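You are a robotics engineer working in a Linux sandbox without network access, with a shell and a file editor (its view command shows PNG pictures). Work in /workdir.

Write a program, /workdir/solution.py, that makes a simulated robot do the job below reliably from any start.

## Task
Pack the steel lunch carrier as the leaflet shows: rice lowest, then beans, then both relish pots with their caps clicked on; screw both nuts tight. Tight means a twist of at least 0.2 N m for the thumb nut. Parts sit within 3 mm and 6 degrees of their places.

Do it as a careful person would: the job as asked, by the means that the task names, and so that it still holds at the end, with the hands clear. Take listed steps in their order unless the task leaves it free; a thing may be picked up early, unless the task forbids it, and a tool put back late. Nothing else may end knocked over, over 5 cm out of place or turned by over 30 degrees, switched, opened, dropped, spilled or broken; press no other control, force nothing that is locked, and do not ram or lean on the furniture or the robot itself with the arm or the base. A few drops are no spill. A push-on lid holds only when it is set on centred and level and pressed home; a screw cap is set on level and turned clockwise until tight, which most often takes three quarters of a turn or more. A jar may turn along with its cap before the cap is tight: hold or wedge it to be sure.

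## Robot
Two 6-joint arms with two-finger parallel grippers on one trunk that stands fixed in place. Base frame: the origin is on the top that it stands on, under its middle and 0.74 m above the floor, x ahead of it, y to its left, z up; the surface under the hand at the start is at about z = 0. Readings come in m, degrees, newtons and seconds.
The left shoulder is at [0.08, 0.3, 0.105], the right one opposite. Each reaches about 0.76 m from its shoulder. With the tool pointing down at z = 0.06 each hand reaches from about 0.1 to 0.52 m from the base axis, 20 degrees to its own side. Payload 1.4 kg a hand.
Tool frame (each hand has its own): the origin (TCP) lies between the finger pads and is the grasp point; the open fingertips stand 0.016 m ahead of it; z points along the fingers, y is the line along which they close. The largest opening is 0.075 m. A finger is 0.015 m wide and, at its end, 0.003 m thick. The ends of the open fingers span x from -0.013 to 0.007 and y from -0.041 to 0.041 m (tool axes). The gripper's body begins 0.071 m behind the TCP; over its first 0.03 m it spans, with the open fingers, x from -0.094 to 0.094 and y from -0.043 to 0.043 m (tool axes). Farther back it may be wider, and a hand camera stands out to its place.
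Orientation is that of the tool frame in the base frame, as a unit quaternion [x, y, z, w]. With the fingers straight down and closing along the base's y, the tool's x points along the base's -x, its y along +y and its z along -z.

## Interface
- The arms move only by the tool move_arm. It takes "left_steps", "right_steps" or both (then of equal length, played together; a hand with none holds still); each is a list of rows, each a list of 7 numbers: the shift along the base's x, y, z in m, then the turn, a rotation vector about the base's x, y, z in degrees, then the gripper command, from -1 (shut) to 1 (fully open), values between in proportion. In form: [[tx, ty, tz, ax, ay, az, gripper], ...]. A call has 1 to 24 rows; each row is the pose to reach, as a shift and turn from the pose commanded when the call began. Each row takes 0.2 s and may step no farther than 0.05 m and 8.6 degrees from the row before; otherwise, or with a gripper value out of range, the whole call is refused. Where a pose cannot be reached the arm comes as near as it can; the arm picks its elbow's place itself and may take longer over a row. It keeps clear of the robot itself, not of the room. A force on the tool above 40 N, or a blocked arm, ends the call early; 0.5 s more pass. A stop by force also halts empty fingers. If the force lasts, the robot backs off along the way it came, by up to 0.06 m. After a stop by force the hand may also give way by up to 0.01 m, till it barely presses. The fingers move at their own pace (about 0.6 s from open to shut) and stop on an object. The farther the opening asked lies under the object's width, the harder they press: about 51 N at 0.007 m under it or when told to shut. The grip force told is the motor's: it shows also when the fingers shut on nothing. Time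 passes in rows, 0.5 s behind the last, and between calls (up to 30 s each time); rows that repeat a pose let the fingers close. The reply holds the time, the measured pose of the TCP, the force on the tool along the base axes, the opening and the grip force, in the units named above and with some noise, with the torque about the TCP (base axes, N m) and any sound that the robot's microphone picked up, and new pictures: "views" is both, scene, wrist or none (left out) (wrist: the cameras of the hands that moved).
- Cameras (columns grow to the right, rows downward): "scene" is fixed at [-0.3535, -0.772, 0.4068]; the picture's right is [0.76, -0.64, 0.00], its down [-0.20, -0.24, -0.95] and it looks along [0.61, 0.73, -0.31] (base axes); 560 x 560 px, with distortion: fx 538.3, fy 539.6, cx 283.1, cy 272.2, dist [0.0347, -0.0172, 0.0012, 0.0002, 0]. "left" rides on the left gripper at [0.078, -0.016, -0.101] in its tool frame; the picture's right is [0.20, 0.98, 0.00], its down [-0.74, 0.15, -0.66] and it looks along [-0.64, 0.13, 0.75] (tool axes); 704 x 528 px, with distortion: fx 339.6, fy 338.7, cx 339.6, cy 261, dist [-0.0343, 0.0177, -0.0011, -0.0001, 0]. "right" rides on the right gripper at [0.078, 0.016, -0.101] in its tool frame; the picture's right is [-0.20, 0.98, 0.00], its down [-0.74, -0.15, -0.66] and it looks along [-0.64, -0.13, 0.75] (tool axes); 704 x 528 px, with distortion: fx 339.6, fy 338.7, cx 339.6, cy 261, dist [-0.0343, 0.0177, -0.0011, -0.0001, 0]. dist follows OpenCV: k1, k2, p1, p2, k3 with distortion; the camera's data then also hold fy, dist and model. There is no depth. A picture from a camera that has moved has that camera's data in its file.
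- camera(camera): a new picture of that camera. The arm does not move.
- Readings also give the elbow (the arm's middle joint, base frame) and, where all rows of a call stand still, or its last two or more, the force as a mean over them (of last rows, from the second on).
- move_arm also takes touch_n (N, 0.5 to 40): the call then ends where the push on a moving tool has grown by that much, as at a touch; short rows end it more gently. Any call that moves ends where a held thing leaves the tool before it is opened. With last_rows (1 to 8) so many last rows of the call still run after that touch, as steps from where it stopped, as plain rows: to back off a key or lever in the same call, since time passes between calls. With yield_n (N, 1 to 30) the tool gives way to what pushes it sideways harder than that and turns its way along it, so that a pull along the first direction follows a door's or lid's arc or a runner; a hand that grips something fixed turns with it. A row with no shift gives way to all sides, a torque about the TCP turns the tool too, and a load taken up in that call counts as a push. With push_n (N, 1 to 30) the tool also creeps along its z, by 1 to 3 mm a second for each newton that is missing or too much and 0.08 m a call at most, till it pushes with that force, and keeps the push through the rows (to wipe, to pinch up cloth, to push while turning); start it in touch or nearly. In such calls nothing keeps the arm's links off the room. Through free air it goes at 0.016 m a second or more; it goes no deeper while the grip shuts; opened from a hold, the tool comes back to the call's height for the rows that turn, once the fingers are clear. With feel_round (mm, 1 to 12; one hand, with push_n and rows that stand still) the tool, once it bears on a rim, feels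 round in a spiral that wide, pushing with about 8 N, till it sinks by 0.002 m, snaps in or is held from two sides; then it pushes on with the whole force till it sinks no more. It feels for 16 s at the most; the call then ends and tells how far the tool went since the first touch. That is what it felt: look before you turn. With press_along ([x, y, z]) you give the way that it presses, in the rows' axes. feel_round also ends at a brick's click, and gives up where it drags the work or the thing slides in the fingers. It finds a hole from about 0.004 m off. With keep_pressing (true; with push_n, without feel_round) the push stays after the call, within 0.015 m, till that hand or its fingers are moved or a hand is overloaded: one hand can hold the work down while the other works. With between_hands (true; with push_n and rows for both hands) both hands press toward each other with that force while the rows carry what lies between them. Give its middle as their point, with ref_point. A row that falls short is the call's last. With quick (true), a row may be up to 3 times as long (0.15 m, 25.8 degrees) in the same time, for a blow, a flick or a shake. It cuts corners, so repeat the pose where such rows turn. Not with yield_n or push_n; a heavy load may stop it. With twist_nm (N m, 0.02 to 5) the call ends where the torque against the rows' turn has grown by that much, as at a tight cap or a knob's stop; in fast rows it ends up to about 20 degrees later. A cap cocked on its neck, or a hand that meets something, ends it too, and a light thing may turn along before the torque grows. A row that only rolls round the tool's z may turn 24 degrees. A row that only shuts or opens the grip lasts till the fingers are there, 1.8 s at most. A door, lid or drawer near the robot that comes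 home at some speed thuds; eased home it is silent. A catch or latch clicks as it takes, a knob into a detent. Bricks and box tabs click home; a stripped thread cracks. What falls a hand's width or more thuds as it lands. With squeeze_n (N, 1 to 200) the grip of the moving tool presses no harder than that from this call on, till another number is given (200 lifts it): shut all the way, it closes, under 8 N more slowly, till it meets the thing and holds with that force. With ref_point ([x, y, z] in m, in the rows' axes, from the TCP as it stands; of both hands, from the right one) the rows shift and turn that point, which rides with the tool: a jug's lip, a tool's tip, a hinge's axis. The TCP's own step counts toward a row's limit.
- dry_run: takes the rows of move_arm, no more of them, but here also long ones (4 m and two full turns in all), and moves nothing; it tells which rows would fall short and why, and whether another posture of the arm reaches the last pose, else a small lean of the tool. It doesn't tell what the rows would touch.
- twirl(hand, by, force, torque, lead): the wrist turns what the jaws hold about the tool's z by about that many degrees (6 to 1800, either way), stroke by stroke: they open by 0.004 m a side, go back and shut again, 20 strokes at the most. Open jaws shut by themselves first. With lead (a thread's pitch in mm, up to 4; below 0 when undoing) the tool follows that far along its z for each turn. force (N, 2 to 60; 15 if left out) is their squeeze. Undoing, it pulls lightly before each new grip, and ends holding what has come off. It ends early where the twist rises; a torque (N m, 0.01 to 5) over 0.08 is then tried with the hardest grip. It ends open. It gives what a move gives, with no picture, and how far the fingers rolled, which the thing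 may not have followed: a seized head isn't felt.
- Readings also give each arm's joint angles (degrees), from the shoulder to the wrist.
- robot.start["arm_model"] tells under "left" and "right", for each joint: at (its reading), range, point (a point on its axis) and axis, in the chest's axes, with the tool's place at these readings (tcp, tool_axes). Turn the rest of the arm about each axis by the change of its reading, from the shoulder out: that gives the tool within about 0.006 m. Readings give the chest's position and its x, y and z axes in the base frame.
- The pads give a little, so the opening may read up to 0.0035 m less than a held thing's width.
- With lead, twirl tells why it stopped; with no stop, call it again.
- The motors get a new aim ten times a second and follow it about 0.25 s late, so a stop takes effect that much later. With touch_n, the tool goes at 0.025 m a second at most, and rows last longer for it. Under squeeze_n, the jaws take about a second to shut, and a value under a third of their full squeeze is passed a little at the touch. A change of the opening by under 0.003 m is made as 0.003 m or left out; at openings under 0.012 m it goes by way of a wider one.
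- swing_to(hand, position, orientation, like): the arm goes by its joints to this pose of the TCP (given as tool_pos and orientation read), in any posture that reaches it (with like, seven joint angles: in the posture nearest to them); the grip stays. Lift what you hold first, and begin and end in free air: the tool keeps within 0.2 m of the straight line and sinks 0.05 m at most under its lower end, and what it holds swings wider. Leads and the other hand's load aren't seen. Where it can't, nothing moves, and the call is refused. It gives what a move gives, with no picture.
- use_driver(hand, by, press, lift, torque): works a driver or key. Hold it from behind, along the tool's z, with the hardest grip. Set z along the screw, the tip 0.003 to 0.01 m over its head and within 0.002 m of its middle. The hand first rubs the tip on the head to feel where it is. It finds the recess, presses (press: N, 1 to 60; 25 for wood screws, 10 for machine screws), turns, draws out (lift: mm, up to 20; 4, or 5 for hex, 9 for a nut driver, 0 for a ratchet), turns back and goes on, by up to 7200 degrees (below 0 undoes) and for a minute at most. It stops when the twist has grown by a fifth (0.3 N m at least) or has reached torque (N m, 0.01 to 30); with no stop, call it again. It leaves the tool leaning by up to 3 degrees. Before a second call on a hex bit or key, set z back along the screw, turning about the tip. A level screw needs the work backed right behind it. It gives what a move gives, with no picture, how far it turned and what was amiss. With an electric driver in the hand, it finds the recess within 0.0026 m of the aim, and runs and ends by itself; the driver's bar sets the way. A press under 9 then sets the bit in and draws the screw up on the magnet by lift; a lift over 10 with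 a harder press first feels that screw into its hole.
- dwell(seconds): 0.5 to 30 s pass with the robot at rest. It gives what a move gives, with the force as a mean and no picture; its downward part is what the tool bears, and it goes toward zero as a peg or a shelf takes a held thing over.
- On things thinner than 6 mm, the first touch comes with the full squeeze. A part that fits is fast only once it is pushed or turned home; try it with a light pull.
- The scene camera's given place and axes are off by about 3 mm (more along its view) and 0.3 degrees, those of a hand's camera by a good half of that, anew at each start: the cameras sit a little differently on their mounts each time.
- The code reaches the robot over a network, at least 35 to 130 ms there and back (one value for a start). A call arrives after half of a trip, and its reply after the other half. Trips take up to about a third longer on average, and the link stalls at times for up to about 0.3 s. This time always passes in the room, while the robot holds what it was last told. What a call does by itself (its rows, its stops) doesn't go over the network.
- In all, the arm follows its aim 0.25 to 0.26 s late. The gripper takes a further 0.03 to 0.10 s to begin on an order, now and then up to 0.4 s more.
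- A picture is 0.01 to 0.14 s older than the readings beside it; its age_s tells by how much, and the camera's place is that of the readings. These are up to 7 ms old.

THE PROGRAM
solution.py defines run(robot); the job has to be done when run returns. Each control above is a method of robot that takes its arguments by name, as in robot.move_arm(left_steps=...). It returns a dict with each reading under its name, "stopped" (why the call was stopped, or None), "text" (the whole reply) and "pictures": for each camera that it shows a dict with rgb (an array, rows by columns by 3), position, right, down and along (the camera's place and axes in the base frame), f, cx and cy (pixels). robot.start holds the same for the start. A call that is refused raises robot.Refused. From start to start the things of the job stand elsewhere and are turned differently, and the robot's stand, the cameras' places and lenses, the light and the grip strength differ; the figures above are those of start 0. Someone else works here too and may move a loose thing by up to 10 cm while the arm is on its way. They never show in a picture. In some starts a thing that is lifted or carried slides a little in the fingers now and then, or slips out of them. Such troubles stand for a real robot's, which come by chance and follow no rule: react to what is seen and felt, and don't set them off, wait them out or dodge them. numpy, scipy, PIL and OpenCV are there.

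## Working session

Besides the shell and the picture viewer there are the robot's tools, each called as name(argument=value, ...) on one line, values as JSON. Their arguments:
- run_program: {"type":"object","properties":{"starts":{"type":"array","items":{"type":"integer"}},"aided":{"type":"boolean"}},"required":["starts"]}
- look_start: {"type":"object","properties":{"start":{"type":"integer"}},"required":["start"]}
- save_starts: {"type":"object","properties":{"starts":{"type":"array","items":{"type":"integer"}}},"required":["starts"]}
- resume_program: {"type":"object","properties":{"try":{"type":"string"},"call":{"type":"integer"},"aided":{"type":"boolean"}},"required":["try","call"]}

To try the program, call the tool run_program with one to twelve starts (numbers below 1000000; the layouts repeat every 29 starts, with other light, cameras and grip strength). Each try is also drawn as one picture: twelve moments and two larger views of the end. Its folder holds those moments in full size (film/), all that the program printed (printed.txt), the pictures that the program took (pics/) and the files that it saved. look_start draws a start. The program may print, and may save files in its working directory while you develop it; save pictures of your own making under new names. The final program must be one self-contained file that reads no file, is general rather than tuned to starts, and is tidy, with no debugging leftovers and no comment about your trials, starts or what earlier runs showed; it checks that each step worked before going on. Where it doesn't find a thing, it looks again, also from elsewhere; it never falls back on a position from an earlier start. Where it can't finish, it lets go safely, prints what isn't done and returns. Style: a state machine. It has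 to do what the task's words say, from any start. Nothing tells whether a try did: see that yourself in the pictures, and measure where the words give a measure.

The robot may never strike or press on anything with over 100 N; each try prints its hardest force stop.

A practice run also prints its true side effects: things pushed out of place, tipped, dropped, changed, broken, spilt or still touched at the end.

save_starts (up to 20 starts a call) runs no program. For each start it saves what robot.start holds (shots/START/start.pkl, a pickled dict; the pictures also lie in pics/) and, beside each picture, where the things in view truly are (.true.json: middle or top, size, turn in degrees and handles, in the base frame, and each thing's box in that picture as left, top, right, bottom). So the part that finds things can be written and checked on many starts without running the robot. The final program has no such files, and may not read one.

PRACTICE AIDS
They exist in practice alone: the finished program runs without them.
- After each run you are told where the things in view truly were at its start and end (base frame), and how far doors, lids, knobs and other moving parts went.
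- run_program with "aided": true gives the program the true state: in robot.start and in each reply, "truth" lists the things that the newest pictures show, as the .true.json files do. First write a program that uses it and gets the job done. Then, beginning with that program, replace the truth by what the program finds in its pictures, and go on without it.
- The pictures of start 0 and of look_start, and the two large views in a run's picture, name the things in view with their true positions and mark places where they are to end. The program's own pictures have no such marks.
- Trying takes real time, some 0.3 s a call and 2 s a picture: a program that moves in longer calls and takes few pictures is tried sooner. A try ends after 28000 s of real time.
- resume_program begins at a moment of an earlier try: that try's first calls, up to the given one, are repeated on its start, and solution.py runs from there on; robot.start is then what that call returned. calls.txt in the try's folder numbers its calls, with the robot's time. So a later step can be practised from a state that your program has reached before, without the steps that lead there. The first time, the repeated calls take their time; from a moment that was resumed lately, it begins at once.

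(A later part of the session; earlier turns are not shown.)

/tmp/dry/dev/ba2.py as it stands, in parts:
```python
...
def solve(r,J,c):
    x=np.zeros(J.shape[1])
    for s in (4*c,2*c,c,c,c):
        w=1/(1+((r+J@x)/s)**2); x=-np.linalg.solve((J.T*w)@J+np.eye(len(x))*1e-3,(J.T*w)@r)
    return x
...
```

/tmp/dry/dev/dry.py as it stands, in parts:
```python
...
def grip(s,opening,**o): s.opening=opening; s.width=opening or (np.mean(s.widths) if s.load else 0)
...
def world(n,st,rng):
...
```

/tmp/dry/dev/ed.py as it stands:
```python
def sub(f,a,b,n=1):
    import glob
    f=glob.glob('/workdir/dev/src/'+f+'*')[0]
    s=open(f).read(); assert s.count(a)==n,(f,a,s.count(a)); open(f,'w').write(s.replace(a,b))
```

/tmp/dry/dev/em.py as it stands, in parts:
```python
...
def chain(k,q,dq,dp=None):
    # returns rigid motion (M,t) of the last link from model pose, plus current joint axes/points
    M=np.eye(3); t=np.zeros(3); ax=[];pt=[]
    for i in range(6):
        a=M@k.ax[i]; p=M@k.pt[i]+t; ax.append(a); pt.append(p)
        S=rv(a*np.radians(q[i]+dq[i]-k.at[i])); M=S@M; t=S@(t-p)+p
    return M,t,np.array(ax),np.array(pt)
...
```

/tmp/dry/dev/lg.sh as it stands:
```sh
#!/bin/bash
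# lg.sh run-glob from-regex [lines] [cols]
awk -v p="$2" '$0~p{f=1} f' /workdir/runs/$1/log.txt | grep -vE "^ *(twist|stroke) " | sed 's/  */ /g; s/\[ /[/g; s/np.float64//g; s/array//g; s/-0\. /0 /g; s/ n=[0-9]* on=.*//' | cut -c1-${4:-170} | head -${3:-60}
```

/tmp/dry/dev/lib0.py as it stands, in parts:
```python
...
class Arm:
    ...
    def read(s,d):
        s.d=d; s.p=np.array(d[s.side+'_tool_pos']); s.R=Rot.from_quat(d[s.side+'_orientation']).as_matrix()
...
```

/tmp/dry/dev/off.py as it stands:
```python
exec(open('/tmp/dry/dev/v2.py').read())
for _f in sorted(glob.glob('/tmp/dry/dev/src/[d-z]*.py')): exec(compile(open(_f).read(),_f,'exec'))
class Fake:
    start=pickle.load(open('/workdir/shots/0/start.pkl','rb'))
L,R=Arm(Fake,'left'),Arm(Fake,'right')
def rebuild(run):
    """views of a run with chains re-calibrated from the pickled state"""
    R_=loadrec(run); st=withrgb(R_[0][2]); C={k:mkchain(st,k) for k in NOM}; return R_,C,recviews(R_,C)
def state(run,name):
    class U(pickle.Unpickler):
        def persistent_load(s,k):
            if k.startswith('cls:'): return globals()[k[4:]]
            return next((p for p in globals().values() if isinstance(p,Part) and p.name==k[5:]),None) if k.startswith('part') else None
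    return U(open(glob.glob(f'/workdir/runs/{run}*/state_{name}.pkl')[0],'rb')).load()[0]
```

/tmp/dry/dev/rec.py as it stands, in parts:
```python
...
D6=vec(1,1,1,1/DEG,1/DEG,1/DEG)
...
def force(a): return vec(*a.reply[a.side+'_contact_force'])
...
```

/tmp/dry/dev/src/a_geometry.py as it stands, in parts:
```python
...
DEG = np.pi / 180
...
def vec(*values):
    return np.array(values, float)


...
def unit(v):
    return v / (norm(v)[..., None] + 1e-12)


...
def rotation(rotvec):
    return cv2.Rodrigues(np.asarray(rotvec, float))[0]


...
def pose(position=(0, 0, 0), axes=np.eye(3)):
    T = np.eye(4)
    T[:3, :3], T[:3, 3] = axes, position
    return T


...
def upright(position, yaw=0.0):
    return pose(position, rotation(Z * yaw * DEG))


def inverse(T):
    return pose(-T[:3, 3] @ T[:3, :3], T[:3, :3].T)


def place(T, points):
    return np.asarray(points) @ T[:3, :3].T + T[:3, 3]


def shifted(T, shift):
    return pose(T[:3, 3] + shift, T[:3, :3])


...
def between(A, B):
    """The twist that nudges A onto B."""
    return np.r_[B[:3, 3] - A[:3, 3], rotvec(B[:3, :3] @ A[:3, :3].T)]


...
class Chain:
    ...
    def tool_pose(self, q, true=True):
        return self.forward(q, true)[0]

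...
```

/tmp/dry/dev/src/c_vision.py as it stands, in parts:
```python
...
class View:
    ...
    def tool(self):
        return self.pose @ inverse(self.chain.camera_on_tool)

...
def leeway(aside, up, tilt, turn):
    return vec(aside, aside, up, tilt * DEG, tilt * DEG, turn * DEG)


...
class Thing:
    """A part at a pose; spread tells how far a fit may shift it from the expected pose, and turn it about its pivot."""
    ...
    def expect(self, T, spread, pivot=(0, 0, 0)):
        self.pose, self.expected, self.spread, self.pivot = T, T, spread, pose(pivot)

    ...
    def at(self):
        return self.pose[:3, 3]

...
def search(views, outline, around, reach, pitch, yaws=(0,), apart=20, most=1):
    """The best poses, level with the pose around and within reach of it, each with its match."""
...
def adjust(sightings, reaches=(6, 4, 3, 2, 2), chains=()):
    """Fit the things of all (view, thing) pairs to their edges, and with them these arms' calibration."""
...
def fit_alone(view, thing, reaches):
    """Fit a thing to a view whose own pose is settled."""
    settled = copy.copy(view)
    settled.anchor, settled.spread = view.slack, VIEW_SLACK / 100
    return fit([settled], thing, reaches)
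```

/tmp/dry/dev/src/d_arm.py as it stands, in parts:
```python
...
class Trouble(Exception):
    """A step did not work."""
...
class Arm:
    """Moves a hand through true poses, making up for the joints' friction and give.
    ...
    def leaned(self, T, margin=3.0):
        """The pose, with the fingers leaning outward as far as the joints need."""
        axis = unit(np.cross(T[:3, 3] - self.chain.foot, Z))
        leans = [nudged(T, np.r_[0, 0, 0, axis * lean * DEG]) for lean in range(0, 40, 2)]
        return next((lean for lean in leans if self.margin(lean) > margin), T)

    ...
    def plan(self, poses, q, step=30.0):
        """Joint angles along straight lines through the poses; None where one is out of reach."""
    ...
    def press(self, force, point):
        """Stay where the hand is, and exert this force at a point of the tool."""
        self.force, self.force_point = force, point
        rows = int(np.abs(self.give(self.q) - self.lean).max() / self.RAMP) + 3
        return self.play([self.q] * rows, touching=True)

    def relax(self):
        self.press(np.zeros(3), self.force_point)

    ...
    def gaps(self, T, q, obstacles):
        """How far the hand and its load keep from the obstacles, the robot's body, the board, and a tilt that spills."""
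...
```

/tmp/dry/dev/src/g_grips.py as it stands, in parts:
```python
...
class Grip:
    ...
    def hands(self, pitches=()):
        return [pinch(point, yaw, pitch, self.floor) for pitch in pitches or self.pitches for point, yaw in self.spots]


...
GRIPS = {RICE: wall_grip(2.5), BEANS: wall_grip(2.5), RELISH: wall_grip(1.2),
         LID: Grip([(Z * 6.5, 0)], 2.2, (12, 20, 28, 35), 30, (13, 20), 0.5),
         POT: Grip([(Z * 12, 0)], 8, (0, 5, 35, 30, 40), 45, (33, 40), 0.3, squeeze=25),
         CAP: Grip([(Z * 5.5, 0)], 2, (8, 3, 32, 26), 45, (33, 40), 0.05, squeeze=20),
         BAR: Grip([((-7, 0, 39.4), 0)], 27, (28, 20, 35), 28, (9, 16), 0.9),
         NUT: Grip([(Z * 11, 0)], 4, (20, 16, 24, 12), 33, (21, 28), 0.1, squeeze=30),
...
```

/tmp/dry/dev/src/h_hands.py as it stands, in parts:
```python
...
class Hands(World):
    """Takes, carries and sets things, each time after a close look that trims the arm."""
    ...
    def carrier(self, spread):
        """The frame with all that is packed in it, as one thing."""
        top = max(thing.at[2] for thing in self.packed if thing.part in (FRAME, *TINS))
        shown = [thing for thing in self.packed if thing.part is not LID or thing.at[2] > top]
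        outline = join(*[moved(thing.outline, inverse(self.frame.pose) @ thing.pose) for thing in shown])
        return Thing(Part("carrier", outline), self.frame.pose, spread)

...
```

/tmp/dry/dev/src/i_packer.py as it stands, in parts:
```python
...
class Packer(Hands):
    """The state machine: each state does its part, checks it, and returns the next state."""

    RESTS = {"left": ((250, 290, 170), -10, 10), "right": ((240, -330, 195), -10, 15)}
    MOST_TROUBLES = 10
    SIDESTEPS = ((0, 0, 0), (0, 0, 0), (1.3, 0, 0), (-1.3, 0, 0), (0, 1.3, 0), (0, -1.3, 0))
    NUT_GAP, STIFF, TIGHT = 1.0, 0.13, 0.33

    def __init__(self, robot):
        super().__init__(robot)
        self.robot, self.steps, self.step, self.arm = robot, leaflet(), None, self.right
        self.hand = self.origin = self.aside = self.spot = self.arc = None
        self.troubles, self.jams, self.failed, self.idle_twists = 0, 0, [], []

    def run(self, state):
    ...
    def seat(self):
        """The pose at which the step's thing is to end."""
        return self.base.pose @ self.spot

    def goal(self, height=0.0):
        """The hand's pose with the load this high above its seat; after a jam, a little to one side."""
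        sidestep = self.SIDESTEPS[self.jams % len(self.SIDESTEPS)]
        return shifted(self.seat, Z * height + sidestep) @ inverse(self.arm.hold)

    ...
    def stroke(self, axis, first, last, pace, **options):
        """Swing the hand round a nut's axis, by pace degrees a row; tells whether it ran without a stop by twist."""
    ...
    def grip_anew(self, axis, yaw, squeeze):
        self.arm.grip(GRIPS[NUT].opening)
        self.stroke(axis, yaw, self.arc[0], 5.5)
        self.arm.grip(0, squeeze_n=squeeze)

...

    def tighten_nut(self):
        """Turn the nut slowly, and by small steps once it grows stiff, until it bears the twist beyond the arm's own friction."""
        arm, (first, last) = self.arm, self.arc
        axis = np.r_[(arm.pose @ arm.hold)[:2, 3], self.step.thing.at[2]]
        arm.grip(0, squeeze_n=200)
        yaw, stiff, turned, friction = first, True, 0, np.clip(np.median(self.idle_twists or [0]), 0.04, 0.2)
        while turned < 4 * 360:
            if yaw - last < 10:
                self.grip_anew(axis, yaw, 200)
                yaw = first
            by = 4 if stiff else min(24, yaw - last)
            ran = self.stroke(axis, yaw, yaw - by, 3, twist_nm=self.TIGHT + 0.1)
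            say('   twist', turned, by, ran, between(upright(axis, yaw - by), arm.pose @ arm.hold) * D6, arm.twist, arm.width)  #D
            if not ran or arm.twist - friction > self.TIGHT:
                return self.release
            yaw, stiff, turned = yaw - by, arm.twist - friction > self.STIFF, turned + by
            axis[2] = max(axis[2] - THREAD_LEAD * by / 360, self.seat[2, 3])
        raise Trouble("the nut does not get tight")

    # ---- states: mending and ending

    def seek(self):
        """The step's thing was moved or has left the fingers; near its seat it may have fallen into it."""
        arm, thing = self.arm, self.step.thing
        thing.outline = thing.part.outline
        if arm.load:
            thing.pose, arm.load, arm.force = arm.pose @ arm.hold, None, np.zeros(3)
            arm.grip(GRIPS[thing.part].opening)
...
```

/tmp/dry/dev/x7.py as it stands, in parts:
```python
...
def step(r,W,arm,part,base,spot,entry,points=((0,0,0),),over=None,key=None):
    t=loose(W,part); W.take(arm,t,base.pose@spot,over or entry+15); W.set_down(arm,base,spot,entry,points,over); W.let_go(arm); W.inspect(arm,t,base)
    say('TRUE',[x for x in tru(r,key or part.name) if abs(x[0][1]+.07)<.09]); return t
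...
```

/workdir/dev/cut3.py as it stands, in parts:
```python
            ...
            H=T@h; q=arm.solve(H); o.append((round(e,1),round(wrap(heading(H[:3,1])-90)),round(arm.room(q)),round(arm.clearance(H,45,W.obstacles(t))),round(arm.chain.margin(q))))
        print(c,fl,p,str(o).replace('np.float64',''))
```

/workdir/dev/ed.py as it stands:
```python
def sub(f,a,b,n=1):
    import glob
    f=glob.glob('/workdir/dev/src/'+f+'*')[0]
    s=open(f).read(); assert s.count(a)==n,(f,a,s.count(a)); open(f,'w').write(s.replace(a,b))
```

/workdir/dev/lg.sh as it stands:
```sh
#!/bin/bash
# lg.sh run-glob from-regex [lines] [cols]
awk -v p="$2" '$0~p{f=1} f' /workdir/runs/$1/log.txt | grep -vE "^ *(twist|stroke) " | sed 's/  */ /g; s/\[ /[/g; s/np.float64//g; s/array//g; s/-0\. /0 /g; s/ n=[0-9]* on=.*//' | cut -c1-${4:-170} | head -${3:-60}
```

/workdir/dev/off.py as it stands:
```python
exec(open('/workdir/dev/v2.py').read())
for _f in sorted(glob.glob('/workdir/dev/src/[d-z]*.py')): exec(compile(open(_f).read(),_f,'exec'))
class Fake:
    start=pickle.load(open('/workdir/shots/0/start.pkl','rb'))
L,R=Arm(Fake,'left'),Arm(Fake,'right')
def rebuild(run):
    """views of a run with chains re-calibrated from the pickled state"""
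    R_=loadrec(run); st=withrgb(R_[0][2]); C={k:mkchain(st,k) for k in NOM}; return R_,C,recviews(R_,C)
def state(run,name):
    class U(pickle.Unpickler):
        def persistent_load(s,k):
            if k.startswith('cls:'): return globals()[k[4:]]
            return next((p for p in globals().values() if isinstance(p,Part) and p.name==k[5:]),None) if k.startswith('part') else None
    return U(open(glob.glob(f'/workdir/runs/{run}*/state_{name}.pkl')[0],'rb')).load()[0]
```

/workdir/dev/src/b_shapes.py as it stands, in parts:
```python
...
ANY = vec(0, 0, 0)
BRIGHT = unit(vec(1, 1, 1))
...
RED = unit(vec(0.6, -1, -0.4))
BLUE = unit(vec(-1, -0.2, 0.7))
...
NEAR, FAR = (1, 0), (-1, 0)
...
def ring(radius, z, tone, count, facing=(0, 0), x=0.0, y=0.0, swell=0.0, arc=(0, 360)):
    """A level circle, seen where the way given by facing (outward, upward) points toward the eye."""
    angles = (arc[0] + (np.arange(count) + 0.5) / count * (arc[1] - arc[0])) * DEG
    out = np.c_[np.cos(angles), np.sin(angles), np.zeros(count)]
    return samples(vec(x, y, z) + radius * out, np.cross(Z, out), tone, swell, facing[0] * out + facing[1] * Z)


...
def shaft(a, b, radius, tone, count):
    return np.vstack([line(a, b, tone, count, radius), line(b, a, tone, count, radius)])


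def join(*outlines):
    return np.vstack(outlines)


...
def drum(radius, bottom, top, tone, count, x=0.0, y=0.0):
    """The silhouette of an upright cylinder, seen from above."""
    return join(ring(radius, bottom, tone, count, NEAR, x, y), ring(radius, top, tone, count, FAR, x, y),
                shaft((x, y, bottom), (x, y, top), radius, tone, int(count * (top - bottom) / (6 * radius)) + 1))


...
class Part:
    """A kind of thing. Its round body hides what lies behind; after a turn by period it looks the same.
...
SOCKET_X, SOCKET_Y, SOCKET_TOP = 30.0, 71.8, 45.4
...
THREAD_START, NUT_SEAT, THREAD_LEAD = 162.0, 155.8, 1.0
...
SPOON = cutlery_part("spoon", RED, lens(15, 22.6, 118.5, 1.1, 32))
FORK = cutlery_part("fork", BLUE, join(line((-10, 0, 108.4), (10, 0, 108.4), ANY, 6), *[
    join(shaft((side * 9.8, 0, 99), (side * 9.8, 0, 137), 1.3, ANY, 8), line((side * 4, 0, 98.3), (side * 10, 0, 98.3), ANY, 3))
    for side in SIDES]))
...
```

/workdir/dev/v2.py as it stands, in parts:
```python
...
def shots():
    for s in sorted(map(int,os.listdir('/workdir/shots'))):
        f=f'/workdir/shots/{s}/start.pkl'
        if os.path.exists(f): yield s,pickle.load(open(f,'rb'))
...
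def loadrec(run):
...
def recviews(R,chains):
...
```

```bash
cd /workdir/dev; for r in 037_start10 037_start2 037_start28 037_start4 037_start5 035_start1 035_start20 035_start7; do echo "## $r"; ./lg.sh $r '===== spoon' 400 150 | grep -E "^=====|down 27|down 0|grasp " | sed 's/down //; s/===== //; s/grasp [a-z]* [0-9.]* \[.*\] pitch/p/' | tr '\n' ';' | sed 's/;fork/\nfork/'; echo; done
```

```text
## 037_start10
spoon; p 22.0 yaw -89.83; 27.4 [-0.42 -0.81 -0.92] [1.6 1.6 1.2]; 0 [-0.29 -2.08 1.41] [2.3 1.5 5.3]
fork; p 30.0 yaw -88.27; 27.4 [0.54 0.5 14.32] [2.1 -0.7 7.9]; 27.4 [0.05 0.9 14.62] [4.4 1.2 10.5]; 27.4 [0.75 0.81 14.51] [1.9 0.3 7.4]; 27.4 [1.13 -1.51 -0.05] [1.1 0.3 1. ]; 0 [1.51 -3.7 1.72] [1.8 1.3 7.5];
## 037_start2
spoon; p 8.0 yaw -84.77; 27.4 [0.21 -1.21 0.79] [1. 1.6 0.8]; 0 [-0.78 -1.03 1.75] [1.9 1. 3.3]
fork; p 15.0 yaw -97.95; 27.4 [0.26 0.42 12.75] [0.3 0.2 8.7]; 27.4 [0.82 0.98 12.9 ] [-0.2 0.2 10.4]; 27.4 [0.51 0.03 13.05] [-0.6 -1.6 8.3]; 27.4 [0.87 -0.52 1.45] [0.9 1.2 2.2]; 0 [1.07 -0.79 1.12] [0.4 0.5 1.4];
## 037_start28
spoon; p 8.0 yaw -89.89; 27.4 [-0.59 -1.22 -1.94] [1.4 1.3 0.6]; 0 [-0.56 -0.57 0.56] [0.5 0.4 2. ]
fork; p 22.0 yaw -105.75; 27.4 [0.01 0.56 -0.02] [1.5 0.2 -0.4]; 0 [-0.24 0.2 -0.87] [2.5 1.8 1.2];
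## 037_start4
spoon; p 15.0 yaw -86.85; 27.4 [0.17 1.17 12.46] [0.6 0.9 8.4]; 27.4 [0.29 0.95 13.03] [2.1 0.6 11.1]; 27.4 [-1.13 -0.74 1.25] [1.8 1.3 -0.2]; 0 [-1.18 -0.14 0.95] [2.1 2.9 3.8]
fork; p 15.0 yaw -106.15; 27.4 [-0.51 -1.35 -0.91] [1. 0.7 1. ]; 0 [-0.5 -1.98 0.18] [1.7 1.6 4.4];
## 037_start5
spoon; p 15.0 yaw -84.28; 27.4 [1.07 1.06 13.98] [1.4 0.2 7. ]; 27.4 [0.1 0.18 13.67] [-0.3 0.3 7.1]; 27.4 [1.49 0.82 13.99] [1.5 -0.3 7.2]; 27.4 [1.76 -2.42 -1.33] [-4.3 -3.5 -3.4]; 0 [0.82 -1.91 1.91] [2.2 1.9 3. ]
fork; p 15.0 yaw -105.68; 27.4 [-0.74 -1.59 -0.86] [1.1 1.3 0.8]; 0 [-1.59 -2.2 1.73] [0.9 1.1 8.1];
## 035_start1
spoon; p 15.0 yaw -91.11; 27.4 [-0.57 -1.68 -0.72] [2.1 1.5 0.8]; 0 [-0.64 -0.89 1.28] [2.2 -0.7 3.2]
fork; p 15.0 yaw -88.76; 27.4 [-1.61 -1.68 -1.16] [0.9 0.7 0.9]; 0 [-0.43 -1.63 1.45] [-0.1 1. 2.1];
## 035_start20
spoon; p 15.0 yaw -77.84; 27.4 [-0.74 -1.22 -1.21] [0.7 0.3 1. ]; 0 [-0.63 -1.27 0.51] [1.4 1.5 1.6]
fork; p 22.0 yaw -74.0; 27.4 [0.78 0.53 12.9 ] [0.7 -0.4 8.3]; 27.4 [-0.88 -1.64 -0.31] [2.1 1.1 3.3]; 0 [-0.69 -1.78 1.73] [1.8 -0.2 3.8];
## 035_start7
spoon; p 15.0 yaw -89.15; 27.4 [1.6 1.48 12.82] [0.8 0.7 7.6]; 27.4 [-1.04 -0.88 0.18] [6. 4. 3.7]; 0 [-1.47 -0.33 0.87] [3.1 2.7 5.2]
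fork; p 15.0 yaw -94.0; p 15.0 yaw -77.19; 27.4 [-0.42 -1.2 -0.78] [1. 0.4 1. ]; 0 [-0.63 -1.81 1.96] [-1.2 -0.4 2.5];
```

```bash
cd /workdir/runs; python3 - <<'EOF'
import cv2,glob,numpy as np
ims=[]
for run,k in (('037_start13',-2),('037_start13',-3),('037_start5',-2),('037_start5',-3),('037_start10',-2),('037_start28',-2),('037_start28',-3),('037_start28',-6),('037_start28',-7)):
    f=sorted(glob.glob(run+'/pics/*right.png'),key=lambda p:int(p.split('/')[-1].split('_')[0]))[k]
    im=cv2.imread(f)[::-1,::-1]
    ims.append(cv2.resize(im[340:525,345:395],None,fx=4,fy=4,interpolation=cv2.INTER_CUBIC))
cv2.imwrite('/tmp/m.png',np.hstack(ims))
EOF
```

```text
(no output)
```

View /tmp/m.png

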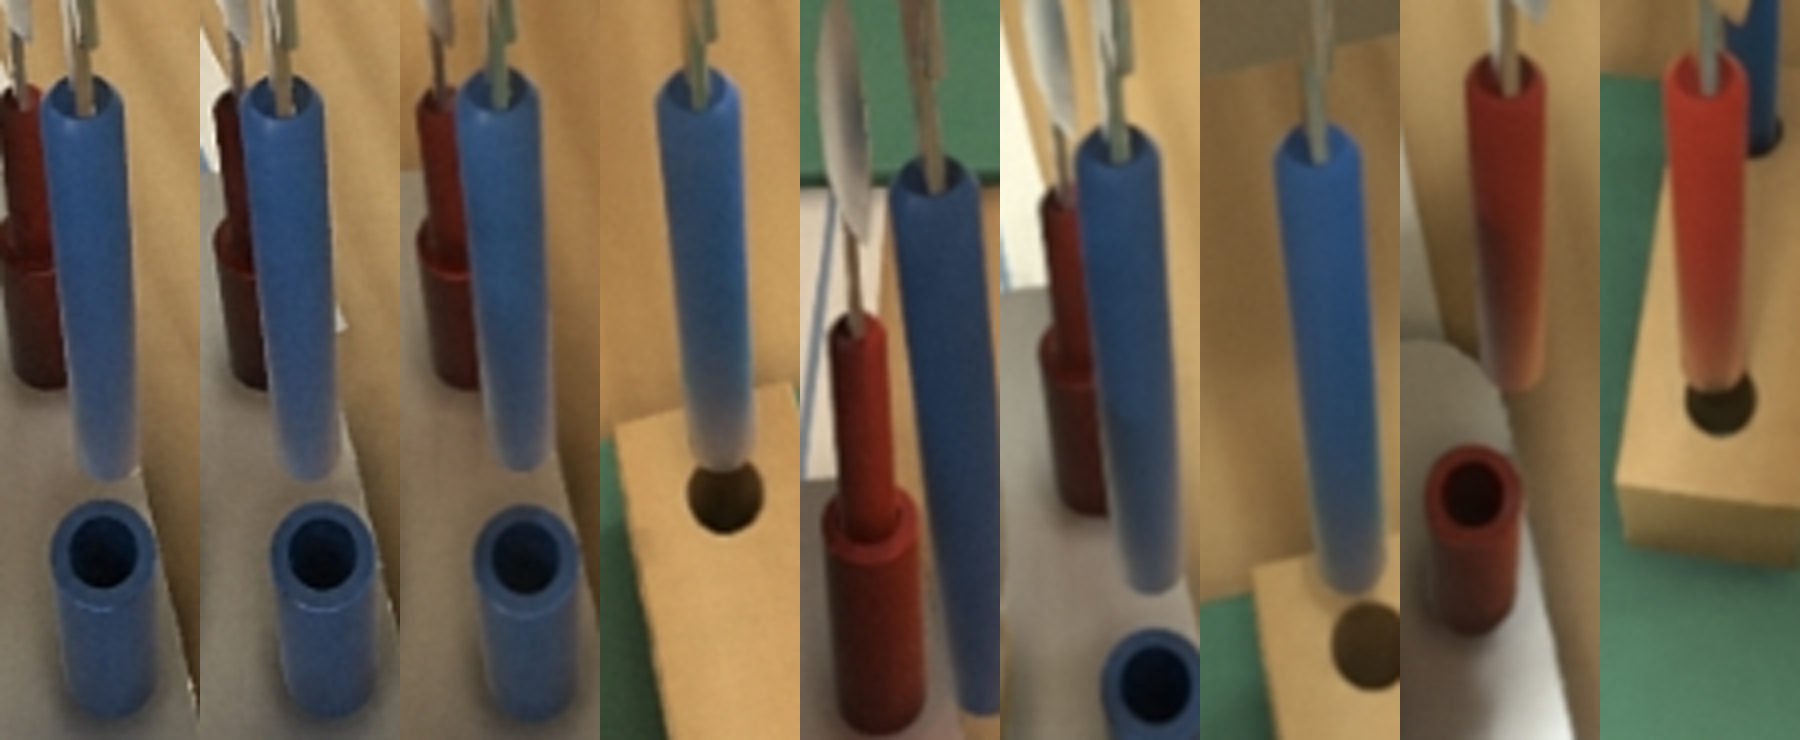

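```bash
cd /workdir/dev; cat > cut4.py <<'EOF'
exec(open('/workdir/dev/off.py').read())
import re
say=lambda *a,**k:None; drawn=say; chance=say
def variant(r,sw): return (shaft((0, 0, 3), (0, 0, 44), 4.8, ANY, 10), ring(r-sw, sw, ANY, 24, NEAR, swell=sw))
for run in sys.argv[1:]:
    R_=loadrec(run); log=open(sorted(glob.glob(f'/workdir/runs/{run}*'))[0]+'/log.txt').read()
    for part,st in ((SPOON,'s17'),(FORK,'s18')):
        W=state(run,st); arm=W.right
        for t in W.things: t.outline=t.part.outline
        sec=log.split('===== '+part.name)[1].split('=====')[0]
        n0=int(re.search(r'> start_over (\d+)',sec)[1]); m=re.search(r'pitch ([\d.-]+)',sec); pitch=float(m[1])
        sh=vec(*map(float,re.search(r'shut \S+ \S+ \[(.*)\]',sec)[1].split()))
        nc=int(re.search(r'> carry (\d+)',sec)[1]); nl=int(re.search(r'> line_up (\d+)',sec)[1])
        keep=[(k,kw,r if i in(nc,nl) else dict(r,pictures={})) for i,(k,kw,r) in enumerate(R_)]
        V={v.n:v for v in recviews(keep,{'right':arm.chain})}
        hand=GRIPS[part].hands((pitch,))[0]; out=[]
        v=V[nc]; d=-sh[:3]@v.tool[:3,:3]; hold=pose(d*vec(1,0,1))@inverse(hand)
        for r,sw in ((4.8,3.4),(4.8,1),(4.8,0)):
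          o=[]
          for v in (V[nc],V[nl]):
            t=Thing(part,v.tool@hold); t.outline=join(part.outline,*variant(r,sw)); t.expect(t.pose,leeway(.5,.7,1.,.3),place(inverse(hold),(0,0,5)))
            q=fit_alone(v,t,Hands.NEARING); fw=unit(np.cross(v.tool[:3,1],Z)); e=t.at-t.expected[:3,3]; o+=[e@fw,e@v.tool[:3,1],e[2]]
          out.append(np.round(o,1))
        v=V[nl]; v.blockers=W.packed; v.spread=Hands.CLOSE; c=W.carrier(leeway(.7,.05,.03,.2)); adjust([(v,c)],Hands.NEARING)
        side=-1 if part is SPOON else 1
        s=Thing(Part('s',join(drum(8.06,5.1,SOCKET_TOP,RED if side<0 else BLUE,32),ring(5.16,SOCKET_TOP,-BRIGHT,28))),c.pose@pose((side*SOCKET_X,SOCKET_Y,0)),leeway(2,.2,.03,.1))
        q=fit_alone(v,s,(4,3,2,2))
        print(run[-3:],part.name[:2],*out,'sock',round(q,2),place(inverse(c.pose),s.at),flush=True)
EOF
python3 cut4.py 037_start13 037_start10 037_start2 037_start28 037_start4 037_start5 035_start1 035_start20 035_start7
```

```text
t13 sp [-0.9 -0.8  0.1 -1.  -1.1  0.1] [-0.2 -0.9  0.2 -0.3 -1.2  0.3] [-1.1 -0.9 -0.1  0.  -1.3  0.3] sock 0.86 [-30.37  72.03   0.01]
t13 fo [-1.8  0.2  0.2 -1.6  0.2  0.2] [-4.9  0.7 -0.2 -0.7  0.   0.2] [-4.5  0.6 -0.2 -0.3 -0.   0.1] sock 0.91 [29.87 71.87  0.01]
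t10 sp [-2.1 -1.5 -0.  -2.  -1.6  0.1] [-1.2 -1.7  0.  -1.1 -1.7  0.3] [-0.8 -1.7  0.1 -0.7 -1.7  0.4] sock 0.09 [-29.8  71.4  -0. ]
t10 fo [-1.8 -0.1  0.2 -1.9 -0.1 -0.1] [-0.7 -0.2  0.4 -0.7 -0.2  0. ] [-0.3 -0.3  0.3 -0.3 -0.2  0.2] sock 0.0 [30.  71.8  0. ]
rt2 sp [-0.6 -1.4  0.  -0.6 -1.7  0.2] [ 0.2 -1.4  0.1  0.2 -1.9  0.2] [ 0.5 -1.5  0.1  0.5 -2.   0.2] sock 0.84 [-30.15  71.86   0.01]
rt2 fo [-1.9  0.2  0.1 -1.7  0.5 -0. ] [-0.9  0.  -0.1 -0.7  0.3 -0.2] [-0.5 -0.  -0.2 -0.3  0.3 -0.2] sock 0.91 [29.75 71.64  0.  ]
t28 sp [-1.9 -1.   0.  -1.9 -1.3  0.1] [-1.1 -1.1 -0.  -1.1 -1.4 -0.1] [-0.8 -1.1 -0.1 -0.7 -1.5 -0.1] sock 0.81 [-30.05  71.84   0.01]
t28 fo [-1.5  0.4 -0.  -1.6  0.6  0.1] [-0.6  0.2  0.2 -0.7  0.5  0.3] [-0.2  0.1  0.2 -0.3  0.4  0.3] sock 1.0 [30.   71.73  0.01]
rt4 sp [-1.6 -0.9 -0.1 -1.2 -1.8  0. ] [-0.8 -1.1  0.  -0.4 -2.  -0.1] [-0.4 -1.1  0.  -0.  -2.  -0.1] sock 0.78 [-30.1   71.84   0.  ]
rt4 fo [-1.8  0.1  0.2 -1.8  0.6  0.2] [-1.   0.   0.1 -0.8  0.5  0. ] [-0.6 -0.   0.  -0.5  0.4 -0. ] sock 0.74 [29.91 71.64  0.01]
rt5 sp [-0.1 -1.5  0.2 -1.1 -1.9  0. ] [-0.5 -1.5  0.1 -0.3 -2.   0.2] [-0.1 -1.5  0.2 -0.  -2.   0.2] sock 0.91 [-29.98  71.72   0.01]
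rt5 fo [-0.9 -0.1  0.1 -0.6  0.2  0.3] [-0.1 -0.2  0.3  0.2  0.1  0.3] [ 0.3 -0.3  0.2  0.6  0.1  0.2] sock 0.89 [30.07 71.69  0.01]
rt1 sp [-1.3 -1.2  0.  -1.3 -1.8  0.2] [-0.4 -1.3  0.  -0.5 -1.8  0.2] [-0.1 -1.4  0.  -0.1 -1.9  0.1] sock 0.92 [-30.18  71.75   0.01]
rt1 fo [-1.2  0.4  0.3 -1.1  0.7  0.2] [-0.2  0.3  0.1 -3.   0.9 -0.1] [ 0.2  0.2  0.  -2.7  0.9 -0.1] sock 0.88 [29.64 71.83  0.01]
t20 sp [-1.4 -1.4  0.  -0.5 -1.9  0. ] [-0.5 -1.4  0.1 -0.1 -1.8  0.1] [-0.2 -1.4  0.1  0.1 -1.9  0.1] sock 0.92 [-30.12  71.75   0.  ]
t20 fo [-1.   0.   0.1 -1.   0.5  0.3] [-0.  -0.1  0.2  0.1  0.5  0.3] [ 0.4 -0.2  0.2  0.5  0.5  0.2] sock 1.0 [30.05 71.7   0.  ]
rt7 sp [-1.4 -1.5  0.1 -1.4 -1.8  0.1] [-0.5 -1.6  0.1 -0.5 -2.   0.2] [-0.1 -1.6  0.1 -0.1 -2.1  0.1] sock 0.79 [-30.06  71.71   0.01]
rt7 fo [-0.6 -0.3  0.1 -0.5 -0.1  0.1] [ 0.2 -0.4  0.3  0.3 -0.2  0.4] [ 0.6 -0.4  0.3  0.6 -0.3  0.4] sock 0.85 [29.98 71.88  0.  ]
```

```bash
cd /workdir/dev; cat > e_.py <<'EOF'
from ed import sub
sub('b_','foot=(shaft((0, 0, 5), (0, 0, 44), 4.8, ANY, 10), ring(1.4, 3.4, ANY, 24, NEAR, swell=3.4)),','foot=(shaft((0, 0, 3), (0, 0, 44), 4.8, ANY, 10), ring(4.8, 0, ANY, 24, NEAR)),')
sub('i_','''    MOST_TROUBLES = 10
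    SIDESTEPS = ((0, 0, 0), (0, 0, 0), (1.3, 0, 0), (-1.3, 0, 0), (0, 1.3, 0), (0, -1.3, 0))
''','''    MOST_TROUBLES = 20
    SIDESTEPS = [(0, 0, 0)] * 2 + [rotation(Z * angle * DEG) @ X * 1.6 for angle in (0, 120, 240, 180, 300, 60)]
''')
sub('i_','return {2: self.seek_carrier, 6: self.put_back}.get(self.jams, self.carry)','return {2: self.seek_carrier, 0: self.put_back}.get(self.jams % len(self.SIDESTEPS), self.carry)')
EOF
python3 e_.py; awk '/===== left thumb nut/{f=1} /===== spoon/{f=0} f' ../runs/037_start13/log.txt | sed 's/  */ /g; s/\[ /[/g; s/np.float64//g; s/array//g; s/-0\. /0 /g; s/ n=[0-9]* on=.*//' | grep -vE "^clock|state|suited|^ base|^ load" | cut -c1-130 | head -120
```

```text
===== left thumb nut
> start_over 355
> choose 355
 grasp thumb nut 8.93 [242.47 -420.32 8. ] pitch 20.0 yaw -49.07
> pick 355
 loose 0.85 [-1.1 0.85 0. 0 0. 0.04] [0.28 -0.21 -0.44 0.06 -0.04 0.01]
 shut 25.7 26.8 [-0.56 0.27 -1.18 -0.04 0.42 0.26]
> carry 364
 carry 0
 carrier 0.49 171 [0.07 -0.01 -0.03] [-0.33 0.02 -0.82 -0.13 0.25 0.08]
 carrier 0.36 160 [0.75 -0.08 -0.15] [-0.11 0.01 -0.28 -0.26 0.01 0. ]
> line_up 368
 set [-0.07 0.44 -0.32]
> lower 371
 push [-0.23 0.86 4.5 ] [0. 1.8 4.6]
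 push [-0.12 0.54 4.61] [-0.5 -0.3 1.8]
 down 0 [0.02 0 4.14] [-2.6 -4.9 0.6]
TROUBLE the left thumb nut does not go home 374
> back_off 374
> carry 375
 carry 0
 carrier 0.5 168 [0. 0. 0.] [-0.01 -0.01 -0.92 -0.08 0.27 -0.01]
 carrier 0.39 168 [0.06 0.03 0.05] [-0.01 0 -0.96 -0.06 0.26 0. ]
> line_up 378
 set [0.16 0.06 0. ]
> lower 381
 down 0 [0.08 -0.64 -0.91] [2.2 1.3 0.4]
> run_nut_down 382
 run down (130, 5) 162.0 15
 stroke 0 [-1.41 0.83 -1.74 -0.36 0.08 0.87] 0.05 25.7
 stroke 5 [-0.29 0.42 0.08 -0.08 -0.02 0.48] -0.02 26.1
 stroke 10 [-1.47 0.71 -0.49 -0.28 0.32 0.32] 0.0 25.7
> release 470
> inspect 473
 carrier 0.62 453 [0.04 0.14 -0.01] [-0.17 -0.65 -0.32 0.03 -0.33 -0.04]
 carrier 0.5 469 [0.17 0.81 0.03] [-0.02 -0.11 -0.32 0.05 -0.32 -0.01]
 PLACED left thumb nut [0.78, 0.67, 0.2] [-0.49 0.12 -0.94 -0.07 -0.27 0.04] ('TRUE', ([-64.3, -0.8, 156. ]), 26, 0)
> next_step 475
===== right thumb nut
> start_over 475
> choose 475
 # 476 dry_run {'every row is in reach': ''}
 grasp thumb nut 8.71 [174.81 -418.36 8.03] pitch 20.0 yaw 15.33
> pick 476
 loose 0.87 [-1. -0.54 0. 0. 0 -0.05] [0.25 0.13 -0.48 0.02 0.07 0.01]
 shut 25.4 27.2 [0.4 -0.26 -0.13 0.24 -0.01 0.21]
> carry 487
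 carry 0
 carrier 0.71 548 [0.1 0.05 0.03] [-0.44 -0.23 -0.53 0.15 0 0 ]
 carrier 0.59 547 [0.44 0.26 0.05] [-0.06 -0.04 -0.55 0.15 -0.01 0.01]
> line_up 490
 set [0.45 0.09 0.38]
> lower 492
 down 0 [-0.34 0.31 -0.66] [2.1 -0.3 2.2]
> run_nut_down 493
 run down (105, -5) 162.0 18
 stroke 0 [-0.16 -0.27 -1.16 -0.25 0.37 0.52] 0.02 25.4
 stroke 5 [0.52 -0.18 0.1 -0.24 -0.11 0.41] 0.03 25.7
 stroke 10 [1.29 -0.18 -0.36 -0.13 -0.33 0.43] 0.04 25.7
 stroke 15 [0.01 -0.1 -0.84 -0.08 0. 0.2 ] 0.05 25.7
> release 564
> inspect 567
 carrier 0.63 430 [-0.01 0.02 0.12] [0.03 -0.1 0.5 0.12 -0.1 -0.29]
 carrier 0.51 428 [-0.15 0.49 0.5 ] [0.02 -0.07 0.42 0.08 -0.15 -0.01]
 PLACED right thumb nut [0.87, 0.75, 0.21] [-0.21 0.11 -0.24 -0.07 -0.09 0.22] ('TRUE', ([64.8, 0 , 156. ]), -61, 0)
> next_step 569
===== tightening of the right thumb nut
> start_over 569
> grasp_nut 569
 carrier 0.67 611 [-0.18 0.01 -0.02] [0.82 -0.05 -0.48 0.01 0.27 -0.05]
 carrier 0.56 609 [-1.01 0.05 0. ] [0.14 -0.01 -0.47 0.01 0.28 -0.02]
 nut 0.76 [1.06 -1.06 -0.35 0. 0. 0 ] (110, -5)
 shut 25.7 26.6 [0.83 -0.63 -0.3 -0.16 -0.03 -0.22]
> tighten_nut 575
 twist 0 4 True [-0.3 -0.11 0.02 -0.06 0.13 0.1 ] 0.04 25.4
 twist 4 24 True [-0.95 -0.21 -0.1 -0.03 0.31 -0.13] 0.04 25.4
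 twist 28 24 True [-1.66 -0.32 -0.03 -0.03 0.43 0.14] 0.05 25.4
 twist 52 24 True [-1.47 0.04 -0.18 0.12 0.29 0.15] 0.07 25.4
 twist 76 24 True [-1.69 0.58 -0.23 0.09 0.13 -0.04] 0.1 25.4
 twist 100 15 True [-1.42 0.41 -0.25 0.13 0.01 0.57] 0.05 25.4
 twist 115 24 True [-1.38 -1.51 -1.1 -0.31 0.22 0.23] 0.07 25.4
 twist 139 24 True [-2.18 -1.57 -1.04 -0.67 0.64 0.22] -0.01 25.4
 twist 163 24 True [-2.37 -1.21 -1.35 -0.44 0.66 0.91] 0.07 25.4
 twist 187 24 True [-3.13 -0.38 -1.2 -0.12 0.93 0.71] 0.03 25.4
 twist 211 19 True [-3.27 0.98 -1.05 0.1 0.56 0.32] 0.02 25.4
 twist 230 24 True [-1.02 -0.14 -1.1 -0.13 0.31 0.65] 0.06 25.4
 twist 254 24 True [-1.64 -0.18 -1.45 -0.04 0.18 0.41] 0.07 25.4
 twist 278 24 True [-1.87 -0.27 -1.38 -0.19 0.38 0.7 ] 0.09 25.4
 twist 302 24 True [-2.24 0.21 -1.46 -0.18 0.45 1.28] 0.18 25.4
 twist 326 4 True [-2.5 0.33 -1.47 -0.24 0.57 1.07] 0.15 25.4
 twist 330 15 True [-3.24 0.99 -1.3 -0.07 1.09 1.45] 0.21 25.4
 twist 345 4 True [-2.28 -1.01 0. 0.12 0.47 1.24] 0.1 25.7
 twist 349 24 True [-5.76 -1.26 -0.15 0.16 0.75 2.09] 0.18 25.7
 twist 373 4 True [-7.02 -0.9 -0.11 0.06 0.89 1.99] 0.26 25.7
 twist 377 4 True [-7.9 -0.13 -0.29 0.29 1.22 1.98] 0.22 25.7
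 twist 381 4 True [-8.67 -0.05 -0.14 0.35 1.27 1.83] 0.23 25.7
 twist 385 4 True [-9.27 0.13 -0.17 0.31 1.57 2.31] 0.19 25.4
 twist 389 4 True [-10.43 -0.19 -0.1 0.2 1.63 1.77] 0.04 25.4
 twist 393 24 True [-11.37 6.9 -0.07 0.99 2.12 3.8 ] 0.47 25.4
> release 610
> inspect 613
 carrier 0.12 595 [0.15 0.14 -0.07] [-0.69 -0.65 1.97 -0.46 0.16 0.16]
 carrier 0.12 615 [2.36 1.36 -6.53] [-0.33 -0.19 -0.73 -0.27 -0.22 0.05]
TROUBLE the carrier is not where it was 615
> seek_carrier 615
 find carrier 0.71 [1.21 6.73 -0.19 0 0.08 -11.53]
> start_over 618
> grasp_nut 618
 carrier 0.76 544 [-0.02 0.02 -0.06] [0.1 -0.08 -0.2 -0.01 0.22 0.11]
 carrier 0.64 545 [0.2 0.13 -0.2 ] [-0.03 -0.02 -0.17 -0.01 0.22 0. ]
 nut 0.76 [0.27 -0.47 -0.14 0. 0 0 ] (110, 0)
 shut 25.7 26.6 [0.4 0.18 -0.24 -0.16 0.26 -0.19]
> tighten_nut 625
 # 627 move_arm stopped in row 3 (right hand): the torque grew by the amount asked; the commanded pose is now the measured one
 twist 0 4 False [0.45 -0.39 -0.05 -0.17 -0.12 1.99] 0.07 25.4
> release 627
> inspect 630
 carrier 0.74 566 [0.05 0.04 0.02] [-0.24 -0.18 -0.08 -0.1 0.14 0 ]
 carrier 0.63 564 [0.24 0.18 0.04] [-0.03 -0.03 -0.13 -0.09 0.13 0. ]
 PLACED tightening of the right thumb nut [0.88, 0.74, 0.19] [0.3 -0.18 -0.49 0.08 0.05 -0.12] ('TRUE', ([63.9, 0. , 155. ]), -79,
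```

```bash
cd /workdir/runs; for r in 037_start13 037_start28 037_start10 037_start2 037_start4 037_start5 035_start1 035_start20 035_start7; do echo "## $r"; python3 - $r <<'EOF'
import sys,re
log=open(sys.argv[1]+'/log.txt').read()
for sec in log.split('===== '):
    if 'tightening' in sec.split('\n')[0]:
        tw=re.findall(r'twist (\d+) (\d+) (\w+) \[(.*)\] (\S+)',sec)
        print(' ',sec.split('\n')[0][:3],sec.split('\n')[0].split()[-3][0],' '.join(f"{int(a)+int(b)}:{t}{'' if r=='True' else '!'}({float(m.split()[5]):.1f})" for a,b,r,m,t in tw[-7:]), re.findall(r"TRUE.*\(\[(.*)\]\), (-?\d+)",sec)[-1:])
EOF
done | sed 's/  */ /g' | cut -c1-190
```

```text
## 037_start13
 tig r 377:0.26(2.0) 381:0.22(2.0) 385:0.23(1.8) 389:0.19(2.3) 393:0.04(1.8) 417:0.47(3.8) 4:0.07!(2.0) [(' 63.9, 0. , 155. ', '-79')]
 tig l 264:0.26(1.7) 268:0.27(1.9) 272:0.32(1.8) 276:0.26(2.0) 280:0.33(2.0) 284:0.34(2.4) 288:0.41(2.3) [('-64.2, -1.4, 156. ', '109')]
 sec r 4:0.31(1.9) 8:0.43(3.0) [(' 64., -1., 156.', '-79')]
 sec l 4:-0.11!(2.5) [('-64.2, -1.4, 156. ', '107')]
## 037_start28
 tig r 324:0.28(2.5) 328:0.29(2.5) 332:0.25(2.0) 336:0.33(2.4) 340:0.35(2.4) 344:0.35(3.0) 348:0.44(3.1) [(' 63.5, 0.3, 156. ', '-58')]
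 tig l 264:0.27(2.1) 268:0.32(2.2) 272:0.26(2.4) 276:0.37(2.4) 280:0.34(2.3) 284:0.35(2.7) 288:0.44(2.7) [('-63.5, -0.1, 156. ', '100')]
 sec r 4:-0.08!(2.9) [(' 64.5, 0.3, 156. ', '-58')]
 sec l 4:-0.03!(3.0) [('-63.5, -0.1, 156. ', '99')]
## 037_start10
 tig r 512:0.29(1.5) 516:0.3(1.7) 520:0.3(1.8) 524:0.31(1.7) 528:0.29(1.6) 532:0.26(1.9) 536:0.48(3.1) [(' 63.3, -0.5, 155. ', '167')]
 tig l 220:0.12(0.3) 244:0.14(0.8) 268:0.16(1.3) 292:0.15(0.9) 316:0.19(1.4) 320:0.34(1.8) 324:0.48(2.7) [('-64. , -0.9, 156. ', '48')]
 sec r 4:-0.02!(3.6) [(' 63.3, -0.5, 155. ', '167')]
 sec l 4:0.08!(3.8) [('-64. , -0.9, 156. ', '48')]
## 037_start2
 tig r 529:0.33(2.5) 533:0.3(2.1) 537:0.31(2.5) 541:0.28(2.5) 545:0.31(2.6) 549:0.37(2.5) 553:0.57(4.5) [(' 64. , -0.1, 155. ', '-66')]
 tig l 224:0.16(1.6) 248:0.17(1.6) 272:0.15(1.5) 296:0.31(1.7) 300:0.14(1.4) 324:0.25(1.7) 328:0.45(3.5) [('-64.4, -1.2, 156. ', '75')]
 sec r 4:0.03!(3.1) [(' 64. , -0.1, 155. ', '-67')]
 sec l 4:0.39(1.9) [('-64.4, -1.2, 156. ', '75')]
## 037_start4
 tig r 504:0.24(1.8) 508:0.27(1.8) 512:0.29(2.2) 516:0.27(1.5) 520:0.29(2.2) 524:0.26(1.8) 528:0.39(2.7) [(' 63.8, -0. , 155. ', '-117')]
 tig l 220:0.16(1.1) 240:0.17(0.8) 264:0.15(1.2) 288:0.23(1.5) 292:0.22(1.4) 296:0.2(1.3) 300:0.41(2.5) [('-64.3, -0.8, 156. ', '86')]
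 sec r 4:0.0!(3.0) [(' 63.8, -0. , 155. ', '-117')]
 sec l 4:-0.02!(3.6) [('-64.3, -0.8, 156. ', '86')]
## 037_start5
 tig r 484:0.13(1.1) 508:0.26(1.8) 512:0.3(2.2) 516:0.22(1.9) 520:0.34(1.9) 524:0.28(2.1) 528:0.49(3.1) [(' 64.2, -1.5, 155. ', '-105')]
 tig l 220:0.08(1.1) 244:0.18(1.2) 248:0.15(0.8) 272:0.14(1.0) 296:0.18(1.4) 300:0.23(1.8) 304:0.49(2.8) [('-64. , -0.5, 156. ', '82')]
 sec r 4:-0.06!(3.5) [(' 64.5, -0.3, 155. ', '-104')]
 sec l 4:0.04!(3.9) [('-64. , -0.5, 156. ', '82')]
## 035_start1
 tig r 516:0.26(1.9) 520:0.24(1.9) 524:0.25(2.1) 528:0.29(2.1) 532:0.27(2.2) 536:0.35(2.3) 540:0.39(2.3) [(' 63.8, -0. , 155. ', '-135')]
 tig l 272:0.19(1.4) 276:0.19(1.0) 280:0.18(1.4) 284:0.23(1.5) 288:0.22(1.2) 292:0.13(1.5) 316:0.07!(14.2) [('-64.3, -0.8, 156. ', '80')]
 sec r 4:0.12!(2.7) [(' 63.8, -0. , 155. ', '-136')]
 sec l 4:0.06!(3.0) [('-64.3, -0.8, 156. ', '80')]
## 035_start20
 tig r 544:0.26(2.1) 548:0.32(2.2) 552:0.27(2.5) 556:0.31(2.1) 560:0.32(2.1) 564:0.33(2.7) 568:0.52(3.8) [(' 63.5, 0.3, 155. ', '-140')]
 tig l 312:0.26(1.2) 316:0.37(2.5) 320:0.34(2.4) 324:0.31(1.7) 328:0.24(1.2) 332:0.32(2.2) 336:0.5(2.8) [('-64.5, -0.2, 156. ', '70')]
 sec r 4:-0.04!(2.5) [(' 63.6, -0.7, 155. ', '-140')]
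 sec l 4:0.04!(2.3) [('-64.5, -0.2, 156. ', '70')]
## 035_start7
 tig r 524:0.35(2.1) 528:0.28(2.1) 532:0.28(1.8) 536:0.32(2.4) 540:0.34(2.1) 544:0.38(2.4) 548:0.47(2.9) [(' 64.5, -0.3, 155. ', '-171')]
 tig l 240:0.17(1.1) 264:0.18(1.0) 288:0.25(1.4) 292:0.22(1.7) 296:0.2(1.6) 300:0.18(1.8) 324:0.03!(21.6) [('-64. , -0.5, 156. ', '77')]
 sec r 4:0.0!(3.3) [(' 63.5, -0.4, 155. ', '-171')]
 sec l 4:0.29(1.8) 8:0.68(3.9) [('-64. , -0.5, 156. ', '75')]
```

```bash
cd /workdir/dev; cat > e_.py <<'EOF'
from ed import sub
s=open('src/i_packer.py').read()
a=s.index('    def tighten_nut'); b=s.index('    # ---- states: mending')
s=s[:a]+'''    def tighten_nut(self):
        """Turn the nut by small steps until it bears the twist beyond the arm's own friction; a push keeps the carrier from turning along."""
        arm, (first, last) = self.arm, self.arc
        axis = np.r_[(arm.pose @ arm.hold)[:2, 3], self.step.thing.at[2]]
        friction = np.clip(np.median(self.idle_twists or [0]), 0.04, 0.2)
        yaws = np.arange(first, last - 1, -self.NUDGE)
        arm.grip(0, squeeze_n=200)
        for _ in range(int(4 * 360 / (first - last))):
            arm.press(-Z * self.HOLD_DOWN, place(arm.hold, Z * 8))
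            for yaw, onward in zip(yaws, yaws[1:]):
                axis[2] = max(axis[2] - THREAD_LEAD * self.NUDGE / 360, self.seat[2, 3])
                ran = self.stroke(axis, yaw, onward, 3, twist_nm=self.TIGHT + 0.1)
                say('   twist', _, yaw, ran, between(upright(axis, onward), arm.pose @ arm.hold) * D6, arm.twist, force(arm))  #D
                if not ran or arm.twist - friction > self.TIGHT:
                    return self.release
            arm.relax()
            self.grip_anew(axis, yaws[-1], 200)
        raise Trouble("the nut does not get tight")

'''+s[b:]
s=s.replace("    NUT_GAP, STIFF, TIGHT = 1.0, 0.13, 0.33","    NUT_GAP, NUDGE, HOLD_DOWN, TIGHT = 1.0, 4.0, 10.0, 0.35")
open('src/i_packer.py','w').write(s)
EOF
python3 e_.py; SEED=1 V=1 timeout 500 python3 dry.py 2 2>&1 | awk '/===== left relish pot/{f=1} f' | cut -c1-150 | head -30
```

```text
===== left relish pot
> start_over 57
> choose 58
  suited [(5.5, 40), (np.float64(5.4), 35), (np.float64(3.6), 30), (np.float64(-1.1), 0), (np.float64(-3.2), 5)]
  grasp relish pot 3.462608461331732 [ 160.28 -221.      8.  ] pitch 35.0 yaw -44.0
> pick 58
  narrow [2. 2. 5. 0.]
  shut 36.5 0.1 [-0. -0. -0. -0.  0. -0.]
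> carry 61
  carry 5.3612548562988644
left relish pot: the right arm has no free way there
TROUBLE the right arm has no free way there 61
> start_over 61
> put_back 61
left relish pot: the right arm has no free way there
TROUBLE the right arm has no free way there 61
> start_over 61
> put_back 61
left relish pot: the right arm has no free way there
TROUBLE the right arm has no free way there 61
> start_over 61
> put_back 61
left relish pot: the right arm has no free way there
TROUBLE the right arm has no free way there 61
> start_over 61
> put_back 61
left relish pot: the right arm has no free way there
TROUBLE the right arm has no free way there 61
> start_over 61
> put_back 61
```

```bash
cd /workdir/dev; cat > /tmp/t.py <<'EOF'
LIB=1
exec(open('/workdir/dev/dry.py').read())
S=dict(shots()); W=world(2,S[2],np.random.default_rng(102))
class Stop(Exception): pass
orig=Arm.travel
def tr(s,goal,obs):
    try: return orig(s,goal,obs)
    except Trouble as e:
        print(e); T=s.pose; print('at',T[:3,3],s.q/DEG,'gaps',s.gaps(T,s.q,obs),'goal',goal[:3,3],s.solve(goal)/DEG,s.gaps(goal,s.solve(goal),obs))
        outward = unit((T[:3, 3] - s.chain.foot) * vec(1, 1, 0))
        for out,rise in itertools.product((0,20,45),(15,30,50,80,110,140)):
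            G=s.leaned(shifted(T,Z*rise+outward*out)); way=s.plan([G],s.q,12)
            print(out,rise,way and np.min([s.gaps(s.chain.tool_pose(q),q,obs) for q in way],0), way and way[-1]/DEG)
        raise Stop
Arm.travel=tr
try: W.run(W.next_step)
except Stop: pass
EOF
python3 /tmp/t.py 2>&1 | cut -c1-200
```

```text
the right arm has no free way there
at [ 158.43 -210.89   62.5 ] [ 66.   -23.72 138.69  75.87 122.82 111.48] gaps [16.91 11.39 30.   25.  ] goal [202.63 -61.32 184.5 ] [ 53.53 -17.89 109.44  52.43  75.83 -22.54] [ 12.63  89.13 152.    2
0 15 [15.12 12.76 37.5  25.  ] [ 65.95 -24.37 135.6   79.58 122.83 111.42]
0 30 [15.36 13.4  40.   25.  ] [ 65.9  -24.77 132.4   83.15 122.85 111.36]
0 50 None None
0 80 None None
0 110 None None
0 140 None None
20 15 [-0.17 18.27 35.   25.  ] [ 63.09 -20.33 133.1   76.21 123.47 108.12]
20 30 [ 3.83 17.27 37.5  25.  ] [ 63.04 -20.81 129.96  79.8  123.48 108.06]
20 50 [ 5.67 16.98 40.   25.  ] [ 62.98 -21.09 125.59  84.42 123.49 107.99]
20 80 None None
20 110 None None
20 140 None None
45 15 [-18.03  22.26  33.75  25.  ] [ 60.33 -15.2  129.57  72.78 124.   104.88]
45 30 [-13.81  20.6   36.    25.  ] [ 60.29 -15.77 126.52  76.37 124.01 104.84]
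45 50 [-12.94  19.73  38.33  25.  ] [ 60.24 -16.17 122.24  81.02 124.02 104.77]
45 80 [-1.55 17.68 39.76 19.  ] [ 61.92 -20.84 118.64  84.88 125.73 107.16]
45 110 None None
45 140 None None
```

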